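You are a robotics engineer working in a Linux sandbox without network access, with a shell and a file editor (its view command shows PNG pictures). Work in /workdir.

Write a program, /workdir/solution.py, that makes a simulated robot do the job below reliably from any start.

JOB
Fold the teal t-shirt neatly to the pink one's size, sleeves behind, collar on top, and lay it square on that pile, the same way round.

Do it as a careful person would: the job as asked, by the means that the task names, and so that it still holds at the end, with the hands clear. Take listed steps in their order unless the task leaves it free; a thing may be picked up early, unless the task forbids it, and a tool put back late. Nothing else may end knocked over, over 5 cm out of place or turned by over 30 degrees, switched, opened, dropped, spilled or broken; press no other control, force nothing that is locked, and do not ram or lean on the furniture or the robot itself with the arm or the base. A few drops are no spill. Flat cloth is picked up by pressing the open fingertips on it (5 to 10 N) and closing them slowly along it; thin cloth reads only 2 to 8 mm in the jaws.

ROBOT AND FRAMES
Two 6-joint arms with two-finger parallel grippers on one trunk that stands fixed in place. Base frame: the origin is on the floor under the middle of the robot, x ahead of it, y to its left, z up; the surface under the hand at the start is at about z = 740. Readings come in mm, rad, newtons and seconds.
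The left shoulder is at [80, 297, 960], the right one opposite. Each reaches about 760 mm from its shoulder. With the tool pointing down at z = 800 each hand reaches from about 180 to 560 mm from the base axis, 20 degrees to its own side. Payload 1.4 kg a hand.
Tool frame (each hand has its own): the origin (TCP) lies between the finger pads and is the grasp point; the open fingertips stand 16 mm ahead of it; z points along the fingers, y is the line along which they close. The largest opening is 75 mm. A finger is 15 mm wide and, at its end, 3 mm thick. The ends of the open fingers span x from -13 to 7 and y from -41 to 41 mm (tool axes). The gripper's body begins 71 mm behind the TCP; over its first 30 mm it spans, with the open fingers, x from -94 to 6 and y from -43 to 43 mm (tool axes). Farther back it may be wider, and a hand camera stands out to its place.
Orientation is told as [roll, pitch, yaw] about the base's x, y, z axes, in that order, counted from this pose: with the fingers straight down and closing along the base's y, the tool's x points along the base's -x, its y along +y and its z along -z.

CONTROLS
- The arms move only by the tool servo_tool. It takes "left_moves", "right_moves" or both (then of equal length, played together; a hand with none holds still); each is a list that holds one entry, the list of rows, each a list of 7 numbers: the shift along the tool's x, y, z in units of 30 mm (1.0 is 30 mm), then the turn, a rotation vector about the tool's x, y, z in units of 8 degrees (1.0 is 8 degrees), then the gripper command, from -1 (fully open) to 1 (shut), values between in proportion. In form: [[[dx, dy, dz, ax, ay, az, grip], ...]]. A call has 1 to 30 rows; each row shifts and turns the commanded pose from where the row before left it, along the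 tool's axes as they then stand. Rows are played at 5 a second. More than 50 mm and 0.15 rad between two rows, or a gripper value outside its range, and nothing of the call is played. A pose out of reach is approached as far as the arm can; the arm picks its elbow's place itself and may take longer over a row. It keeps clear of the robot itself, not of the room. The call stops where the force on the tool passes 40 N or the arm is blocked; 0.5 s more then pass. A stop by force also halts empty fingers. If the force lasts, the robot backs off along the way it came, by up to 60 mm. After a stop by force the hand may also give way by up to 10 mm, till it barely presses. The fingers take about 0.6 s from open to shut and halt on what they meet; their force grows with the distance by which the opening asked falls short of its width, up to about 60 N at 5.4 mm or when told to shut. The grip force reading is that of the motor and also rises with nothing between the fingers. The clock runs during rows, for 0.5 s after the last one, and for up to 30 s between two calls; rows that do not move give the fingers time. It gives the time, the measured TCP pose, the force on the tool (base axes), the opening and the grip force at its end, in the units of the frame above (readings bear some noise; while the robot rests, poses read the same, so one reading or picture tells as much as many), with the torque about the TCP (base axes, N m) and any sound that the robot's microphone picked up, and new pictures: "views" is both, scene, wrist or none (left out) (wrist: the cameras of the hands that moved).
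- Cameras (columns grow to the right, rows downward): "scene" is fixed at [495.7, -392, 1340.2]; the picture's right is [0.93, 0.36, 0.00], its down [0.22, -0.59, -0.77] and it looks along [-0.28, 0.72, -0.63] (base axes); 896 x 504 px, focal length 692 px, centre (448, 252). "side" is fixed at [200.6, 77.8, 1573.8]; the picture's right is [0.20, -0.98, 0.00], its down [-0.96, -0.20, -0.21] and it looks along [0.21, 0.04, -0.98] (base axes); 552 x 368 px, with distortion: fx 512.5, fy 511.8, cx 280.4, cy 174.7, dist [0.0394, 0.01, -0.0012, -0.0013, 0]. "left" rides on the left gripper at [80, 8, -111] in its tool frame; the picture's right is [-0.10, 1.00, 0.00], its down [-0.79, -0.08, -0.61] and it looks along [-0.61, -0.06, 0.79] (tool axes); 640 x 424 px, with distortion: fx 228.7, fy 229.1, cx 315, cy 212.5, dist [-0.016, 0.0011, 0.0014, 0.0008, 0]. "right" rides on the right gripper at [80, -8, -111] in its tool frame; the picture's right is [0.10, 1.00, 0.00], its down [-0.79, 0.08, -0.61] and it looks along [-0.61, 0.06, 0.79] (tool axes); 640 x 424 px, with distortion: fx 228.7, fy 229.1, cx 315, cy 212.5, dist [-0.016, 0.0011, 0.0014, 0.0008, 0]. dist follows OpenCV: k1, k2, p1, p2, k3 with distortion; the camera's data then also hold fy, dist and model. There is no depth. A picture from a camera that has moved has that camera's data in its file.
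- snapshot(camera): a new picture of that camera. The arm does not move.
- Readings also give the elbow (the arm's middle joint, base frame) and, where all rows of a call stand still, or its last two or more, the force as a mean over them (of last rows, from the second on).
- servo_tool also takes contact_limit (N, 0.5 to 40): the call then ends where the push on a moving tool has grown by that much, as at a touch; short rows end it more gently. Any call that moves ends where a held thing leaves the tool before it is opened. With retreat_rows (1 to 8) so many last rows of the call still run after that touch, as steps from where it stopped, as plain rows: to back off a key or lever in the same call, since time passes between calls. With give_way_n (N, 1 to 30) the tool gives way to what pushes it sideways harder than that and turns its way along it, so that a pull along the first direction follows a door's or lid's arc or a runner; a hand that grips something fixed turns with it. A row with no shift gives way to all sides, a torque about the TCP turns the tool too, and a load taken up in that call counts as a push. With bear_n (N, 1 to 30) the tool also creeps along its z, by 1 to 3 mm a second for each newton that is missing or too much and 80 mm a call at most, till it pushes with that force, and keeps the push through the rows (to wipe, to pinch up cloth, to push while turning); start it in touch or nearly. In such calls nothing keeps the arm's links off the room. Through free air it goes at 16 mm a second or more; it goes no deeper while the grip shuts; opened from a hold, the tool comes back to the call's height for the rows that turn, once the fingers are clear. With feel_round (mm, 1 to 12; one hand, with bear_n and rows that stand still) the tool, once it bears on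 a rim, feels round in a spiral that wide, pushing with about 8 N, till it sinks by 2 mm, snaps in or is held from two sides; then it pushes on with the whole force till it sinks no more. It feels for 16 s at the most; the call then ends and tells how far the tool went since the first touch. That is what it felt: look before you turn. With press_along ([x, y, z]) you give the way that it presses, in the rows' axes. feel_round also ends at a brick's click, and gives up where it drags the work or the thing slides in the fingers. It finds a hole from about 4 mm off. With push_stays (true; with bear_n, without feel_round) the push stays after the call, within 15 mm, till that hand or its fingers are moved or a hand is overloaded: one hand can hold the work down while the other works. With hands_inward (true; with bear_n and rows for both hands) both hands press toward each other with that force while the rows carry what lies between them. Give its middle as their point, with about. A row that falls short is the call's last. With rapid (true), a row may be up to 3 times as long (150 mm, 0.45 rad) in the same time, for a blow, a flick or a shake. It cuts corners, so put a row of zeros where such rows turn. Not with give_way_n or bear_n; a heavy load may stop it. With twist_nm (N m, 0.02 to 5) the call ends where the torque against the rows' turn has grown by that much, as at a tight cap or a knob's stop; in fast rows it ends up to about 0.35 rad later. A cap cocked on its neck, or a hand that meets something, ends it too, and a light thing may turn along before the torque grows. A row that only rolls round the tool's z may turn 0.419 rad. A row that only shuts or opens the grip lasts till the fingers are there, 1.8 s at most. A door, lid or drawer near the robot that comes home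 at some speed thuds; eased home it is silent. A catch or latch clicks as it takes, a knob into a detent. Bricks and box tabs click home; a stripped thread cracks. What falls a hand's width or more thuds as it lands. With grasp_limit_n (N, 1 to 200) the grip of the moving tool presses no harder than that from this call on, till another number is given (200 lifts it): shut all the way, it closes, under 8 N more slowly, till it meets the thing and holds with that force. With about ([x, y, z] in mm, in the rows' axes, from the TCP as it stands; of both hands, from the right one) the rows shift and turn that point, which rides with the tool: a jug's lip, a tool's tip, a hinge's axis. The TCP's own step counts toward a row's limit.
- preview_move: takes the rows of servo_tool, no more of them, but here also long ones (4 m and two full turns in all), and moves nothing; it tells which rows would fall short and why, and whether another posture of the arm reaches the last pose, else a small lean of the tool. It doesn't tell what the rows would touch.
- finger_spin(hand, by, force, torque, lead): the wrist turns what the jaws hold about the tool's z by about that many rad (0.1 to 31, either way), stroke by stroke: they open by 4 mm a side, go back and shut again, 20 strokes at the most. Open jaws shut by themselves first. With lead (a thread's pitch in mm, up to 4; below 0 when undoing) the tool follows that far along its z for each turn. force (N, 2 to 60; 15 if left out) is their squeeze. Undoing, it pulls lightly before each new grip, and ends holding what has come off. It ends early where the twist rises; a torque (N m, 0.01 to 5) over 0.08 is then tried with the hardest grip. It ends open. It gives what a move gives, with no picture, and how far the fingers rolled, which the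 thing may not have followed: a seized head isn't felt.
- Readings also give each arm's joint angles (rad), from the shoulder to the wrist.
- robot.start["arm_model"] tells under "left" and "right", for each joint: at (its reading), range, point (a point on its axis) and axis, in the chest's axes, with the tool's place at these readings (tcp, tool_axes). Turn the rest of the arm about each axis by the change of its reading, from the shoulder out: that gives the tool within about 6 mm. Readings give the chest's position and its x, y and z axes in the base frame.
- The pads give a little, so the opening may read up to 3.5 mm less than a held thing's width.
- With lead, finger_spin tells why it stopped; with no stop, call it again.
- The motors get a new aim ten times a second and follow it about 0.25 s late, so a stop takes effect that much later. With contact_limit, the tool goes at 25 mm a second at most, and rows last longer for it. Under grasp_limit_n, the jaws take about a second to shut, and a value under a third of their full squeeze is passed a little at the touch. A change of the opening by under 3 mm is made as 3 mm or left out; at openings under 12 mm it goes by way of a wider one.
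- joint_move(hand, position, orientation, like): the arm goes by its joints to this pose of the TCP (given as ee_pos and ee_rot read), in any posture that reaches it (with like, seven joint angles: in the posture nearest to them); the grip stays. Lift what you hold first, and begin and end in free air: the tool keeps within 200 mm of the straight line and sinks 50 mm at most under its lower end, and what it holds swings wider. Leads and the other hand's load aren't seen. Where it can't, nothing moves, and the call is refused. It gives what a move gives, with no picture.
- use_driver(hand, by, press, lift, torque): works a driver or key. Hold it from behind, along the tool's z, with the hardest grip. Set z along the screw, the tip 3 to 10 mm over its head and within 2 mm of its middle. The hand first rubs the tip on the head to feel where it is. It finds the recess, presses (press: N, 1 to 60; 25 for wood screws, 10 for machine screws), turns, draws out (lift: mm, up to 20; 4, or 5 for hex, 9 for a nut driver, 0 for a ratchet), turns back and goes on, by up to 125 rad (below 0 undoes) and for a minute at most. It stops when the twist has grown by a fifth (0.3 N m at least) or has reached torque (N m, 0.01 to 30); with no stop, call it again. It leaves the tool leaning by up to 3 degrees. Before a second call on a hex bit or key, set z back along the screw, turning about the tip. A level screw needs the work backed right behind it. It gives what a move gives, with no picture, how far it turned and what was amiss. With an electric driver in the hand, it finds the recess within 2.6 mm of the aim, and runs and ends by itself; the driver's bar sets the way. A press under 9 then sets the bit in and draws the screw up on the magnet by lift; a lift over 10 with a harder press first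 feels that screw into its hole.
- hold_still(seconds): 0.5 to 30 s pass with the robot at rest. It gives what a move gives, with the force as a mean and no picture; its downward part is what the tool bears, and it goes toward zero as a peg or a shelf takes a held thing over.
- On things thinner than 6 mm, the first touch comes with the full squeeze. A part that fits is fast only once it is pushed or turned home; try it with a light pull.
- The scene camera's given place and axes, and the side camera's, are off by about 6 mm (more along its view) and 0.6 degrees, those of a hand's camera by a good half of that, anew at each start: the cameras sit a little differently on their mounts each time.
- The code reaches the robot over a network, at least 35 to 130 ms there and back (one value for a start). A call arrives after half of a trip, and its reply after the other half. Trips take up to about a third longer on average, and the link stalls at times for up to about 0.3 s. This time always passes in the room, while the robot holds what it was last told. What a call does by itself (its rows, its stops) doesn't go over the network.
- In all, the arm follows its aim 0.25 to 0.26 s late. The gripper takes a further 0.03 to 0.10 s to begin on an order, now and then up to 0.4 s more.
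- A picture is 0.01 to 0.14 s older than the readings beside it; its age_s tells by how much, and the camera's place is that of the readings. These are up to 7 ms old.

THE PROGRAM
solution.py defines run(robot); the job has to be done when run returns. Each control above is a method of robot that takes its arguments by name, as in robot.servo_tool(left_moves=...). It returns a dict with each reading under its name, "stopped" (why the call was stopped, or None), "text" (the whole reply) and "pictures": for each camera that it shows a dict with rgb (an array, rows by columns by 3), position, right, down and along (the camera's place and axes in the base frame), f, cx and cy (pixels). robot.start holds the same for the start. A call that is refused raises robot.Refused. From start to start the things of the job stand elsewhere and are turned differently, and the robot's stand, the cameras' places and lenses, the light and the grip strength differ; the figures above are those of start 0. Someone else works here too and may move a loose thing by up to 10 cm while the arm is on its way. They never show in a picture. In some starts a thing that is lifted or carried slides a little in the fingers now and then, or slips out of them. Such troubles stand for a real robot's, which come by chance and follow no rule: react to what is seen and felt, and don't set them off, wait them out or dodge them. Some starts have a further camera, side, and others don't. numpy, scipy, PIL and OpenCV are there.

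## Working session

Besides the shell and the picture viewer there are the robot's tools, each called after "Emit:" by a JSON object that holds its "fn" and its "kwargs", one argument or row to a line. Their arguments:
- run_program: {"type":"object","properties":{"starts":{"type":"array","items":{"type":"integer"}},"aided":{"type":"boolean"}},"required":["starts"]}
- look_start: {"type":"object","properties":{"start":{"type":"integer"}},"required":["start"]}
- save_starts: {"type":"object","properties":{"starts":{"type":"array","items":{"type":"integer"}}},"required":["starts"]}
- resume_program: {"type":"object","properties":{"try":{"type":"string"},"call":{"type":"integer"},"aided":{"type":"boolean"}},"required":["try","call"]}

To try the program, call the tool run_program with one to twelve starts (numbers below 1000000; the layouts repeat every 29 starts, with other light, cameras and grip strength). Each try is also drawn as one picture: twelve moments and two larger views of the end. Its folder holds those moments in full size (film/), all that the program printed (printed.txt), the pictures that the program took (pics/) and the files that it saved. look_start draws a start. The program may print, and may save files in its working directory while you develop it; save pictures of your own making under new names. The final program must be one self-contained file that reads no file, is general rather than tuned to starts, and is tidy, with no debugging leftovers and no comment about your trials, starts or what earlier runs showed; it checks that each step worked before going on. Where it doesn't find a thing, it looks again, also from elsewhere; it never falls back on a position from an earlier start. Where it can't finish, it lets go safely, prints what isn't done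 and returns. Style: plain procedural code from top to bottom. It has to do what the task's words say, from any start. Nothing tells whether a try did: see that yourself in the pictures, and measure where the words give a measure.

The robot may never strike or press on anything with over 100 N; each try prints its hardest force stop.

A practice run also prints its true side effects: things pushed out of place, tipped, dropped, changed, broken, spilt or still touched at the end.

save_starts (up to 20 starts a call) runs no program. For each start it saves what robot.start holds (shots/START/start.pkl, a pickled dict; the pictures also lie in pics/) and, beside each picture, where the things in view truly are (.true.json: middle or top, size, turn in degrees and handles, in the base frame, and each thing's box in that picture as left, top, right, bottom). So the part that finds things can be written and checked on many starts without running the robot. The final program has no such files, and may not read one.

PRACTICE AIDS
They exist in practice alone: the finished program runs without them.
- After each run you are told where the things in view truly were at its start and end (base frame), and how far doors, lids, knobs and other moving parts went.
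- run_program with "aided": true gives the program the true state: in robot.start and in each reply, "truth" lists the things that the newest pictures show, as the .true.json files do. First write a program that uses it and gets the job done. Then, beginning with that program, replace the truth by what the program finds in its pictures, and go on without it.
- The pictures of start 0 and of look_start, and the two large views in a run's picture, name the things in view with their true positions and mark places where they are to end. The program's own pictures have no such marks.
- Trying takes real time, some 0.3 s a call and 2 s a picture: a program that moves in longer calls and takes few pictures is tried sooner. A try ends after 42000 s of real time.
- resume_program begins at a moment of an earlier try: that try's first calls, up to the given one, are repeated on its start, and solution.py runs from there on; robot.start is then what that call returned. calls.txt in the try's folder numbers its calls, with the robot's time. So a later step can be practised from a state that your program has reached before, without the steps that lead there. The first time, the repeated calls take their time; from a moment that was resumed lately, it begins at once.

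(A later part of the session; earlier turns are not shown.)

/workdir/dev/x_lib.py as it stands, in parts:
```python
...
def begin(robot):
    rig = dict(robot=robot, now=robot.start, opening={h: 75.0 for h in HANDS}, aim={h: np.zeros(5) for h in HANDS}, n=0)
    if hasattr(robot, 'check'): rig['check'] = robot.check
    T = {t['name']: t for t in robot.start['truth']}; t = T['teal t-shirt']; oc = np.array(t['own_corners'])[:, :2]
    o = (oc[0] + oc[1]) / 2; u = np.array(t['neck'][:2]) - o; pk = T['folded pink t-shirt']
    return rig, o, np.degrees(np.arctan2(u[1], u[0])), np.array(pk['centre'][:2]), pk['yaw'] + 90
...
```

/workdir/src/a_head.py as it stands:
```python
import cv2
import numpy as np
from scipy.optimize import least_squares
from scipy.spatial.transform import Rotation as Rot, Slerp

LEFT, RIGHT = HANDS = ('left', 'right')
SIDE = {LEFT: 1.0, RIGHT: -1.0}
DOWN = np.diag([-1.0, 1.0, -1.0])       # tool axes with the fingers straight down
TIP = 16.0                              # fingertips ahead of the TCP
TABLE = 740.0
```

Emit:
{"fn": "run_program", "kwargs": {
  "starts": [5,26,19,21,25,12,8,18,13,15,28,3],
  "aided": true
}}

```text
start 5: the program crashed; ended at 0 s after 0 calls; force stops 0; side effects: none; picture: runs/008_start5/film.png
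truly, at the start (base frame, mm): teal t-shirt middle [447.0, 95.0, 742.0], its own corners (two of the hem, then the upper outer ends) [[187.0, 277.0, 742.0], [187.0, -87.0, 743.0], [574.0, -180.0, 743.0], [574.0, 369.0, 743.0]], the middle of its top edge [671.0, 95.0, 742.0], 100% lying open; folded pink t-shirt middle [339.0, -323.0, 771.0], turned -100.0 degrees; folded grey t-shirt middle [337.0, -326.0, 750.0], turned -103.0 degrees
truly, at the end (base frame, mm): teal t-shirt middle [447.0, 95.0, 742.0], its own corners (two of the hem, then the upper outer ends) [[187.0, 277.0, 742.0], [187.0, -87.0, 743.0], [574.0, -180.0, 743.0], [574.0, 369.0, 743.0]], the middle of its top edge [671.0, 95.0, 742.0], 100% lying open; folded pink t-shirt middle [339.0, -323.0, 771.0], turned -100.0 degrees; folded grey t-shirt middle [337.0, -326.0, 750.0], turned -103.0 degrees
Traceback (most recent call last):
  File "solution.py", line 239, in run
    if s in VAR: pipeline(rig, o, yaw, pile, pyaw, VAR[s])
                 ~~~~~~~~^^^^^^^^^^^^^^^^^^^^^^^^^^^^^^^^^
  File "solution.py", line 171, in pipeline
    glide(rig, 'pre', [{LEFT: (420, 260, 930, 0, 10), RIGHT: (270, -30, 900, 5, 0)}], speed=240)
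    ~~~~~^^^^^^^^^^^^^^^^^^^^^^^^^^^^^^^^^^^^^^^^^^^^^^^^^^^^^^^^^^^^^^^^^^^^^^^^^^^^^^^^^^^^^^^
  File "solution.py", line 116, in glide
    if 'check' in rig: rig['check'](rig, tag, path)
                       ~~~~~~~~~~~~^^^^^^^^^^^^^^^^
TypeError: Robot.__getattr__.<locals>.call() takes 0 positional arguments but 3 were given

start 26: the program crashed; ended at 0 s after 0 calls; force stops 0; side effects: none; picture: runs/008_start26/film.png
truly, at the start (base frame, mm): teal t-shirt middle [447.0, 95.0, 742.0], its own corners (two of the hem, then the upper outer ends) [[187.0, 277.0, 742.0], [187.0, -87.0, 743.0], [574.0, -180.0, 743.0], [574.0, 369.0, 743.0]], the middle of its top edge [671.0, 95.0, 742.0], 100% lying open; folded pink t-shirt middle [360.0, -336.0, 771.0], turned -76.0 degrees; folded grey t-shirt middle [359.0, -327.0, 750.0], turned -79.0 degrees
truly, at the end (base frame, mm): teal t-shirt middle [447.0, 95.0, 742.0], its own corners (two of the hem, then the upper outer ends) [[187.0, 277.0, 742.0], [187.0, -87.0, 743.0], [574.0, -180.0, 743.0], [574.0, 369.0, 743.0]], the middle of its top edge [671.0, 95.0, 742.0], 100% lying open; folded pink t-shirt middle [360.0, -336.0, 771.0], turned -76.0 degrees; folded grey t-shirt middle [359.0, -327.0, 750.0], turned -79.0 degrees
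Traceback (most recent call last):
  File "solution.py", line 239, in run
    if s in VAR: pipeline(rig, o, yaw, pile, pyaw, VAR[s])
                 ~~~~~~~~^^^^^^^^^^^^^^^^^^^^^^^^^^^^^^^^^
  File "solution.py", line 171, in pipeline
    glide(rig, 'pre', [{LEFT: (420, 260, 930, 0, 10), RIGHT: (270, -30, 900, 5, 0)}], speed=240)
    ~~~~~^^^^^^^^^^^^^^^^^^^^^^^^^^^^^^^^^^^^^^^^^^^^^^^^^^^^^^^^^^^^^^^^^^^^^^^^^^^^^^^^^^^^^^^
  File "solution.py", line 116, in glide
    if 'check' in rig: rig['check'](rig, tag, path)
                       ~~~~~~~~~~~~^^^^^^^^^^^^^^^^
TypeError: Robot.__getattr__.<locals>.call() takes 0 positional arguments but 3 were given

start 19: the program crashed; ended at 0 s after 0 calls; force stops 0; side effects: none; picture: runs/008_start19/film.png
truly, at the start (base frame, mm): teal t-shirt middle [447.0, 95.0, 742.0], its own corners (two of the hem, then the upper outer ends) [[187.0, 277.0, 742.0], [187.0, -87.0, 743.0], [574.0, -180.0, 743.0], [574.0, 369.0, 743.0]], the middle of its top edge [671.0, 95.0, 742.0], 100% lying open; folded pink t-shirt middle [335.0, -276.0, 771.0], turned -100.0 degrees; folded grey t-shirt middle [333.0, -279.0, 750.0], turned -102.0 degrees
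truly, at the end (base frame, mm): teal t-shirt middle [447.0, 95.0, 742.0], its own corners (two of the hem, then the upper outer ends) [[187.0, 277.0, 742.0], [187.0, -87.0, 743.0], [574.0, -180.0, 743.0], [574.0, 369.0, 743.0]], the middle of its top edge [671.0, 95.0, 742.0], 100% lying open; folded pink t-shirt middle [335.0, -276.0, 771.0], turned -100.0 degrees; folded grey t-shirt middle [333.0, -279.0, 750.0], turned -102.0 degrees
Traceback (most recent call last):
  File "solution.py", line 239, in run
    if s in VAR: pipeline(rig, o, yaw, pile, pyaw, VAR[s])
                 ~~~~~~~~^^^^^^^^^^^^^^^^^^^^^^^^^^^^^^^^^
  File "solution.py", line 171, in pipeline
    glide(rig, 'pre', [{LEFT: (420, 260, 930, 0, 10), RIGHT: (270, -30, 900, 5, 0)}], speed=240)
    ~~~~~^^^^^^^^^^^^^^^^^^^^^^^^^^^^^^^^^^^^^^^^^^^^^^^^^^^^^^^^^^^^^^^^^^^^^^^^^^^^^^^^^^^^^^^
  File "solution.py", line 116, in glide
    if 'check' in rig: rig['check'](rig, tag, path)
                       ~~~~~~~~~~~~^^^^^^^^^^^^^^^^
TypeError: Robot.__getattr__.<locals>.call() takes 0 positional arguments but 3 were given

start 21: the program crashed; ended at 0 s after 0 calls; force stops 0; side effects: none; picture: runs/008_start21/film.png
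truly, at the start (base frame, mm): teal t-shirt middle [447.0, 95.0, 742.0], its own corners (two of the hem, then the upper outer ends) [[187.0, 277.0, 742.0], [187.0, -87.0, 743.0], [574.0, -180.0, 743.0], [574.0, 369.0, 743.0]], the middle of its top edge [671.0, 95.0, 742.0], 100% lying open; folded pink t-shirt middle [396.0, -340.0, 771.0], turned -78.0 degrees; folded grey t-shirt middle [396.0, -330.0, 750.0], turned -80.0 degrees
truly, at the end (base frame, mm): teal t-shirt middle [447.0, 95.0, 742.0], its own corners (two of the hem, then the upper outer ends) [[187.0, 277.0, 742.0], [187.0, -87.0, 743.0], [574.0, -180.0, 743.0], [574.0, 369.0, 743.0]], the middle of its top edge [671.0, 95.0, 742.0], 100% lying open; folded pink t-shirt middle [396.0, -340.0, 771.0], turned -78.0 degrees; folded grey t-shirt middle [396.0, -330.0, 750.0], turned -80.0 degrees
Traceback (most recent call last):
  File "solution.py", line 239, in run
    if s in VAR: pipeline(rig, o, yaw, pile, pyaw, VAR[s])
                 ~~~~~~~~^^^^^^^^^^^^^^^^^^^^^^^^^^^^^^^^^
  File "solution.py", line 171, in pipeline
    glide(rig, 'pre', [{LEFT: (420, 260, 930, 0, 10), RIGHT: (270, -30, 900, 5, 0)}], speed=240)
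    ~~~~~^^^^^^^^^^^^^^^^^^^^^^^^^^^^^^^^^^^^^^^^^^^^^^^^^^^^^^^^^^^^^^^^^^^^^^^^^^^^^^^^^^^^^^^
  File "solution.py", line 116, in glide
    if 'check' in rig: rig['check'](rig, tag, path)
                       ~~~~~~~~~~~~^^^^^^^^^^^^^^^^
TypeError: Robot.__getattr__.<locals>.call() takes 0 positional arguments but 3 were given

start 25: the program crashed; ended at 0 s after 0 calls; force stops 0; side effects: none; picture: runs/008_start25/film.png
truly, at the start (base frame, mm): teal t-shirt middle [524.0, 132.0, 742.0], its own corners (two of the hem, then the upper outer ends) [[276.0, 331.0, 742.0], [253.0, -33.0, 743.0], [633.0, -150.0, 743.0], [668.0, 398.0, 743.0]], the middle of its top edge [748.0, 118.0, 742.0], 100% lying open; folded pink t-shirt middle [442.0, -330.0, 771.0], turned -97.0 degrees; folded grey t-shirt middle [440.0, -333.0, 750.0], turned -100.0 degrees
truly, at the end (base frame, mm): teal t-shirt middle [524.0, 132.0, 742.0], its own corners (two of the hem, then the upper outer ends) [[276.0, 331.0, 742.0], [253.0, -33.0, 743.0], [633.0, -150.0, 743.0], [668.0, 398.0, 743.0]], the middle of its top edge [748.0, 118.0, 742.0], 100% lying open; folded pink t-shirt middle [442.0, -330.0, 771.0], turned -97.0 degrees; folded grey t-shirt middle [440.0, -333.0, 750.0], turned -100.0 degrees
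Traceback (most recent call last):
  File "solution.py", line 239, in run
    if s in VAR: pipeline(rig, o, yaw, pile, pyaw, VAR[s])
                 ~~~~~~~~^^^^^^^^^^^^^^^^^^^^^^^^^^^^^^^^^
  File "solution.py", line 171, in pipeline
    glide(rig, 'pre', [{LEFT: (420, 260, 930, 0, 10), RIGHT: (270, -30, 900, 5, 0)}], speed=240)
    ~~~~~^^^^^^^^^^^^^^^^^^^^^^^^^^^^^^^^^^^^^^^^^^^^^^^^^^^^^^^^^^^^^^^^^^^^^^^^^^^^^^^^^^^^^^^
  File "solution.py", line 116, in glide
    if 'check' in rig: rig['check'](rig, tag, path)
                       ~~~~~~~~~~~~^^^^^^^^^^^^^^^^
TypeError: Robot.__getattr__.<locals>.call() takes 0 positional arguments but 3 were given

start 12: the program crashed; ended at 0 s after 0 calls; force stops 0; side effects: none; picture: runs/008_start12/film.png
truly, at the start (base frame, mm): teal t-shirt middle [447.0, 95.0, 742.0], its own corners (two of the hem, then the upper outer ends) [[187.0, 277.0, 742.0], [187.0, -87.0, 743.0], [574.0, -179.0, 743.0], [574.0, 369.0, 743.0]], the middle of its top edge [671.0, 95.0, 742.0], 100% lying open; folded pink t-shirt middle [310.0, -289.0, 771.0], turned -90.0 degrees; folded grey t-shirt middle [308.0, -287.0, 750.0], turned -93.0 degrees
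truly, at the end (base frame, mm): teal t-shirt middle [447.0, 95.0, 742.0], its own corners (two of the hem, then the upper outer ends) [[187.0, 277.0, 742.0], [187.0, -87.0, 743.0], [574.0, -179.0, 743.0], [574.0, 369.0, 743.0]], the middle of its top edge [671.0, 95.0, 742.0], 100% lying open; folded pink t-shirt middle [310.0, -289.0, 771.0], turned -90.0 degrees; folded grey t-shirt middle [308.0, -287.0, 750.0], turned -93.0 degrees
Traceback (most recent call last):
  File "solution.py", line 239, in run
    if s in VAR: pipeline(rig, o, yaw, pile, pyaw, VAR[s])
                 ~~~~~~~~^^^^^^^^^^^^^^^^^^^^^^^^^^^^^^^^^
  File "solution.py", line 171, in pipeline
    glide(rig, 'pre', [{LEFT: (420, 260, 930, 0, 10), RIGHT: (270, -30, 900, 5, 0)}], speed=240)
    ~~~~~^^^^^^^^^^^^^^^^^^^^^^^^^^^^^^^^^^^^^^^^^^^^^^^^^^^^^^^^^^^^^^^^^^^^^^^^^^^^^^^^^^^^^^^
  File "solution.py", line 116, in glide
    if 'check' in rig: rig['check'](rig, tag, path)
                       ~~~~~~~~~~~~^^^^^^^^^^^^^^^^
TypeError: Robot.__getattr__.<locals>.call() takes 0 positional arguments but 3 were given

start 8: the program crashed; ended at 0 s after 0 calls; force stops 0; side effects: none; picture: runs/008_start8/film.png
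truly, at the start (base frame, mm): teal t-shirt middle [506.0, 202.0, 742.0], its own corners (two of the hem, then the upper outer ends) [[248.0, 386.0, 742.0], [245.0, 22.0, 743.0], [630.0, -74.0, 743.0], [635.0, 475.0, 743.0]], the middle of its top edge [730.0, 200.0, 742.0], 100% lying open; folded pink t-shirt middle [404.0, -269.0, 771.0], turned -92.0 degrees; folded grey t-shirt middle [401.0, -268.0, 750.0], turned -94.0 degrees
truly, at the end (base frame, mm): teal t-shirt middle [506.0, 202.0, 742.0], its own corners (two of the hem, then the upper outer ends) [[248.0, 386.0, 742.0], [245.0, 22.0, 743.0], [630.0, -74.0, 743.0], [635.0, 475.0, 743.0]], the middle of its top edge [730.0, 200.0, 742.0], 100% lying open; folded pink t-shirt middle [404.0, -269.0, 771.0], turned -92.0 degrees; folded grey t-shirt middle [401.0, -268.0, 750.0], turned -94.0 degrees
Traceback (most recent call last):
  File "solution.py", line 239, in run
    if s in VAR: pipeline(rig, o, yaw, pile, pyaw, VAR[s])
                 ~~~~~~~~^^^^^^^^^^^^^^^^^^^^^^^^^^^^^^^^^
  File "solution.py", line 171, in pipeline
    glide(rig, 'pre', [{LEFT: (420, 260, 930, 0, 10), RIGHT: (270, -30, 900, 5, 0)}], speed=240)
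    ~~~~~^^^^^^^^^^^^^^^^^^^^^^^^^^^^^^^^^^^^^^^^^^^^^^^^^^^^^^^^^^^^^^^^^^^^^^^^^^^^^^^^^^^^^^^
  File "solution.py", line 116, in glide
    if 'check' in rig: rig['check'](rig, tag, path)
                       ~~~~~~~~~~~~^^^^^^^^^^^^^^^^
TypeError: Robot.__getattr__.<locals>.call() takes 0 positional arguments but 3 were given

start 18: the program crashed; ended at 0 s after 0 calls; force stops 0; side effects: none; picture: runs/008_start18/film.png
truly, at the start (base frame, mm): teal t-shirt middle [489.0, 184.0, 742.0], its own corners (two of the hem, then the upper outer ends) [[245.0, 387.0, 742.0], [215.0, 24.0, 743.0], [593.0, -100.0, 743.0], [638.0, 447.0, 743.0]], the middle of its top edge [712.0, 166.0, 742.0], 100% lying open; folded pink t-shirt middle [388.0, -283.0, 771.0], turned -85.0 degrees; folded grey t-shirt middle [389.0, -276.0, 750.0], turned -88.0 degrees
truly, at the end (base frame, mm): teal t-shirt middle [489.0, 184.0, 742.0], its own corners (two of the hem, then the upper outer ends) [[245.0, 387.0, 742.0], [215.0, 24.0, 743.0], [593.0, -100.0, 743.0], [638.0, 447.0, 743.0]], the middle of its top edge [712.0, 166.0, 742.0], 100% lying open; folded pink t-shirt middle [388.0, -283.0, 771.0], turned -85.0 degrees; folded grey t-shirt middle [389.0, -276.0, 750.0], turned -88.0 degrees
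Traceback (most recent call last):
  File "solution.py", line 240, in run
    else: survey(rig, o, yaw, rng); trials(rig, o, yaw, rng)
          ~~~~~~^^^^^^^^^^^^^^^^^^
  File "solution.py", line 223, in survey
    glide(rig, 'view', [k], speed=240, views='wrist', hold=1)
    ~~~~~^^^^^^^^^^^^^^^^^^^^^^^^^^^^^^^^^^^^^^^^^^^^^^^^^^^^
  File "solution.py", line 116, in glide
    if 'check' in rig: rig['check'](rig, tag, path)
                       ~~~~~~~~~~~~^^^^^^^^^^^^^^^^
TypeError: Robot.__getattr__.<locals>.call() takes 0 positional arguments but 3 were given

start 13: the program crashed; ended at 0 s after 0 calls; force stops 0; side effects: none; picture: runs/008_start13/film.png
truly, at the start (base frame, mm): teal t-shirt middle [473.0, 185.0, 742.0], its own corners (two of the hem, then the upper outer ends) [[210.0, 363.0, 742.0], [217.0, -2.0, 743.0], [605.0, -87.0, 743.0], [595.0, 462.0, 743.0]], the middle of its top edge [697.0, 189.0, 742.0], 100% lying open; folded pink t-shirt middle [500.0, -288.0, 771.0], turned -84.0 degrees; folded grey t-shirt middle [500.0, -281.0, 750.0], turned -86.0 degrees
truly, at the end (base frame, mm): teal t-shirt middle [473.0, 185.0, 742.0], its own corners (two of the hem, then the upper outer ends) [[210.0, 363.0, 742.0], [217.0, -2.0, 743.0], [605.0, -87.0, 743.0], [595.0, 462.0, 743.0]], the middle of its top edge [697.0, 189.0, 742.0], 100% lying open; folded pink t-shirt middle [500.0, -288.0, 771.0], turned -84.0 degrees; folded grey t-shirt middle [500.0, -281.0, 750.0], turned -86.0 degrees
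Traceback (most recent call last):
  File "solution.py", line 240, in run
    else: survey(rig, o, yaw, rng); trials(rig, o, yaw, rng)
          ~~~~~~^^^^^^^^^^^^^^^^^^
  File "solution.py", line 223, in survey
    glide(rig, 'view', [k], speed=240, views='wrist', hold=1)
    ~~~~~^^^^^^^^^^^^^^^^^^^^^^^^^^^^^^^^^^^^^^^^^^^^^^^^^^^^
  File "solution.py", line 116, in glide
    if 'check' in rig: rig['check'](rig, tag, path)
                       ~~~~~~~~~~~~^^^^^^^^^^^^^^^^
TypeError: Robot.__getattr__.<locals>.call() takes 0 positional arguments but 3 were given

start 15: the program crashed; ended at 0 s after 0 calls; force stops 0; side effects: none; picture: runs/008_start15/film.png
truly, at the start (base frame, mm): teal t-shirt middle [434.0, 184.0, 742.0], its own corners (two of the hem, then the upper outer ends) [[174.0, 366.0, 742.0], [175.0, 1.0, 743.0], [561.0, -90.0, 743.0], [561.0, 458.0, 743.0]], the middle of its top edge [658.0, 184.0, 742.0], 100% lying open; folded pink t-shirt middle [359.0, -287.0, 771.0], turned -97.0 degrees; folded grey t-shirt middle [356.0, -289.0, 750.0], turned -99.0 degrees
truly, at the end (base frame, mm): teal t-shirt middle [434.0, 184.0, 742.0], its own corners (two of the hem, then the upper outer ends) [[174.0, 366.0, 742.0], [175.0, 1.0, 743.0], [561.0, -90.0, 743.0], [561.0, 458.0, 743.0]], the middle of its top edge [658.0, 184.0, 742.0], 100% lying open; folded pink t-shirt middle [359.0, -287.0, 771.0], turned -97.0 degrees; folded grey t-shirt middle [356.0, -289.0, 750.0], turned -99.0 degrees
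Traceback (most recent call last):
  File "solution.py", line 240, in run
    else: survey(rig, o, yaw, rng); trials(rig, o, yaw, rng)
          ~~~~~~^^^^^^^^^^^^^^^^^^
  File "solution.py", line 223, in survey
    glide(rig, 'view', [k], speed=240, views='wrist', hold=1)
    ~~~~~^^^^^^^^^^^^^^^^^^^^^^^^^^^^^^^^^^^^^^^^^^^^^^^^^^^^
  File "solution.py", line 116, in glide
    if 'check' in rig: rig['check'](rig, tag, path)
                       ~~~~~~~~~~~~^^^^^^^^^^^^^^^^
TypeError: Robot.__getattr__.<locals>.call() takes 0 positional arguments but 3 were given

start 28: the program crashed; ended at 0 s after 0 calls; force stops 0; side effects: none; picture: runs/008_start28/film.png
truly, at the start (base frame, mm): teal t-shirt middle [492.0, 179.0, 742.0], its own corners (two of the hem, then the upper outer ends) [[234.0, 363.0, 742.0], [231.0, -1.0, 743.0], [616.0, -97.0, 743.0], [621.0, 452.0, 743.0]], the middle of its top edge [716.0, 177.0, 742.0], 100% lying open; folded pink t-shirt middle [460.0, -272.0, 771.0], turned -91.0 degrees; folded grey t-shirt middle [457.0, -270.0, 750.0], turned -93.0 degrees
truly, at the end (base frame, mm): teal t-shirt middle [492.0, 179.0, 742.0], its own corners (two of the hem, then the upper outer ends) [[234.0, 363.0, 742.0], [231.0, -1.0, 743.0], [616.0, -97.0, 743.0], [621.0, 452.0, 743.0]], the middle of its top edge [716.0, 177.0, 742.0], 100% lying open; folded pink t-shirt middle [460.0, -272.0, 771.0], turned -91.0 degrees; folded grey t-shirt middle [457.0, -270.0, 750.0], turned -93.0 degrees
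Traceback (most recent call last):
  File "solution.py", line 240, in run
    else: survey(rig, o, yaw, rng); trials(rig, o, yaw, rng)
          ~~~~~~^^^^^^^^^^^^^^^^^^
  File "solution.py", line 223, in survey
    glide(rig, 'view', [k], speed=240, views='wrist', hold=1)
    ~~~~~^^^^^^^^^^^^^^^^^^^^^^^^^^^^^^^^^^^^^^^^^^^^^^^^^^^^
  File "solution.py", line 116, in glide
    if 'check' in rig: rig['check'](rig, tag, path)
                       ~~~~~~~~~~~~^^^^^^^^^^^^^^^^
TypeError: Robot.__getattr__.<locals>.call() takes 0 positional arguments but 3 were given

start 3: the program crashed; ended at 0 s after 0 calls; force stops 0; side effects: none; picture: runs/008_start3/film.png
truly, at the start (base frame, mm): teal t-shirt middle [451.0, 185.0, 742.0], its own corners (two of the hem, then the upper outer ends) [[183.0, 354.0, 742.0], [201.0, -10.0, 743.0], [592.0, -82.0, 742.0], [564.0, 466.0, 743.0]], the middle of its top edge [675.0, 197.0, 742.0], 100% lying open; folded pink t-shirt middle [388.0, -301.0, 771.0], turned -100.0 degrees; folded grey t-shirt middle [386.0, -303.0, 750.0], turned -102.0 degrees; white card box inner wall middle [313.0, -438.0, 741.0], turned to 0.0 degrees (shut 90.0, open 0.0)
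truly, at the end (base frame, mm): teal t-shirt middle [451.0, 185.0, 742.0], its own corners (two of the hem, then the upper outer ends) [[183.0, 354.0, 742.0], [201.0, -10.0, 743.0], [592.0, -82.0, 742.0], [564.0, 466.0, 743.0]], the middle of its top edge [675.0, 197.0, 742.0], 100% lying open; folded pink t-shirt middle [388.0, -301.0, 771.0], turned -100.0 degrees; folded grey t-shirt middle [386.0, -303.0, 750.0], turned -102.0 degrees; white card box inner wall middle [313.0, -438.0, 741.0], turned to 0.0 degrees (shut 90.0, open 0.0)
truly, parts that move: white card box inner wall turns from 90 (shut) to 0 (open) degrees: 0 at the start, 0 to 0 on the way, 0 at the end
Traceback (most recent call last):
  File "solution.py", line 240, in run
    else: survey(rig, o, yaw, rng); trials(rig, o, yaw, rng)
          ~~~~~~^^^^^^^^^^^^^^^^^^
  File "solution.py", line 223, in survey
    glide(rig, 'view', [k], speed=240, views='wrist', hold=1)
    ~~~~~^^^^^^^^^^^^^^^^^^^^^^^^^^^^^^^^^^^^^^^^^^^^^^^^^^^^
  File "solution.py", line 116, in glide
    if 'check' in rig: rig['check'](rig, tag, path)
                       ~~~~~~~~~~~~^^^^^^^^^^^^^^^^
TypeError: Robot.__getattr__.<locals>.call() takes 0 positional arguments but 3 were given
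```

```bash
cd /workdir; sed -i "s/if hasattr(robot, 'check'): rig/if os.environ.get('DRY'): rig/" dev/x_lib.py; cat src/a_head.py src/b_kin.py dev/x_lib.py dev/e5.py > solution.py; cd /tmp; python3 /workdir/dev/dry2.py 21
```

```text
21 time 72
```

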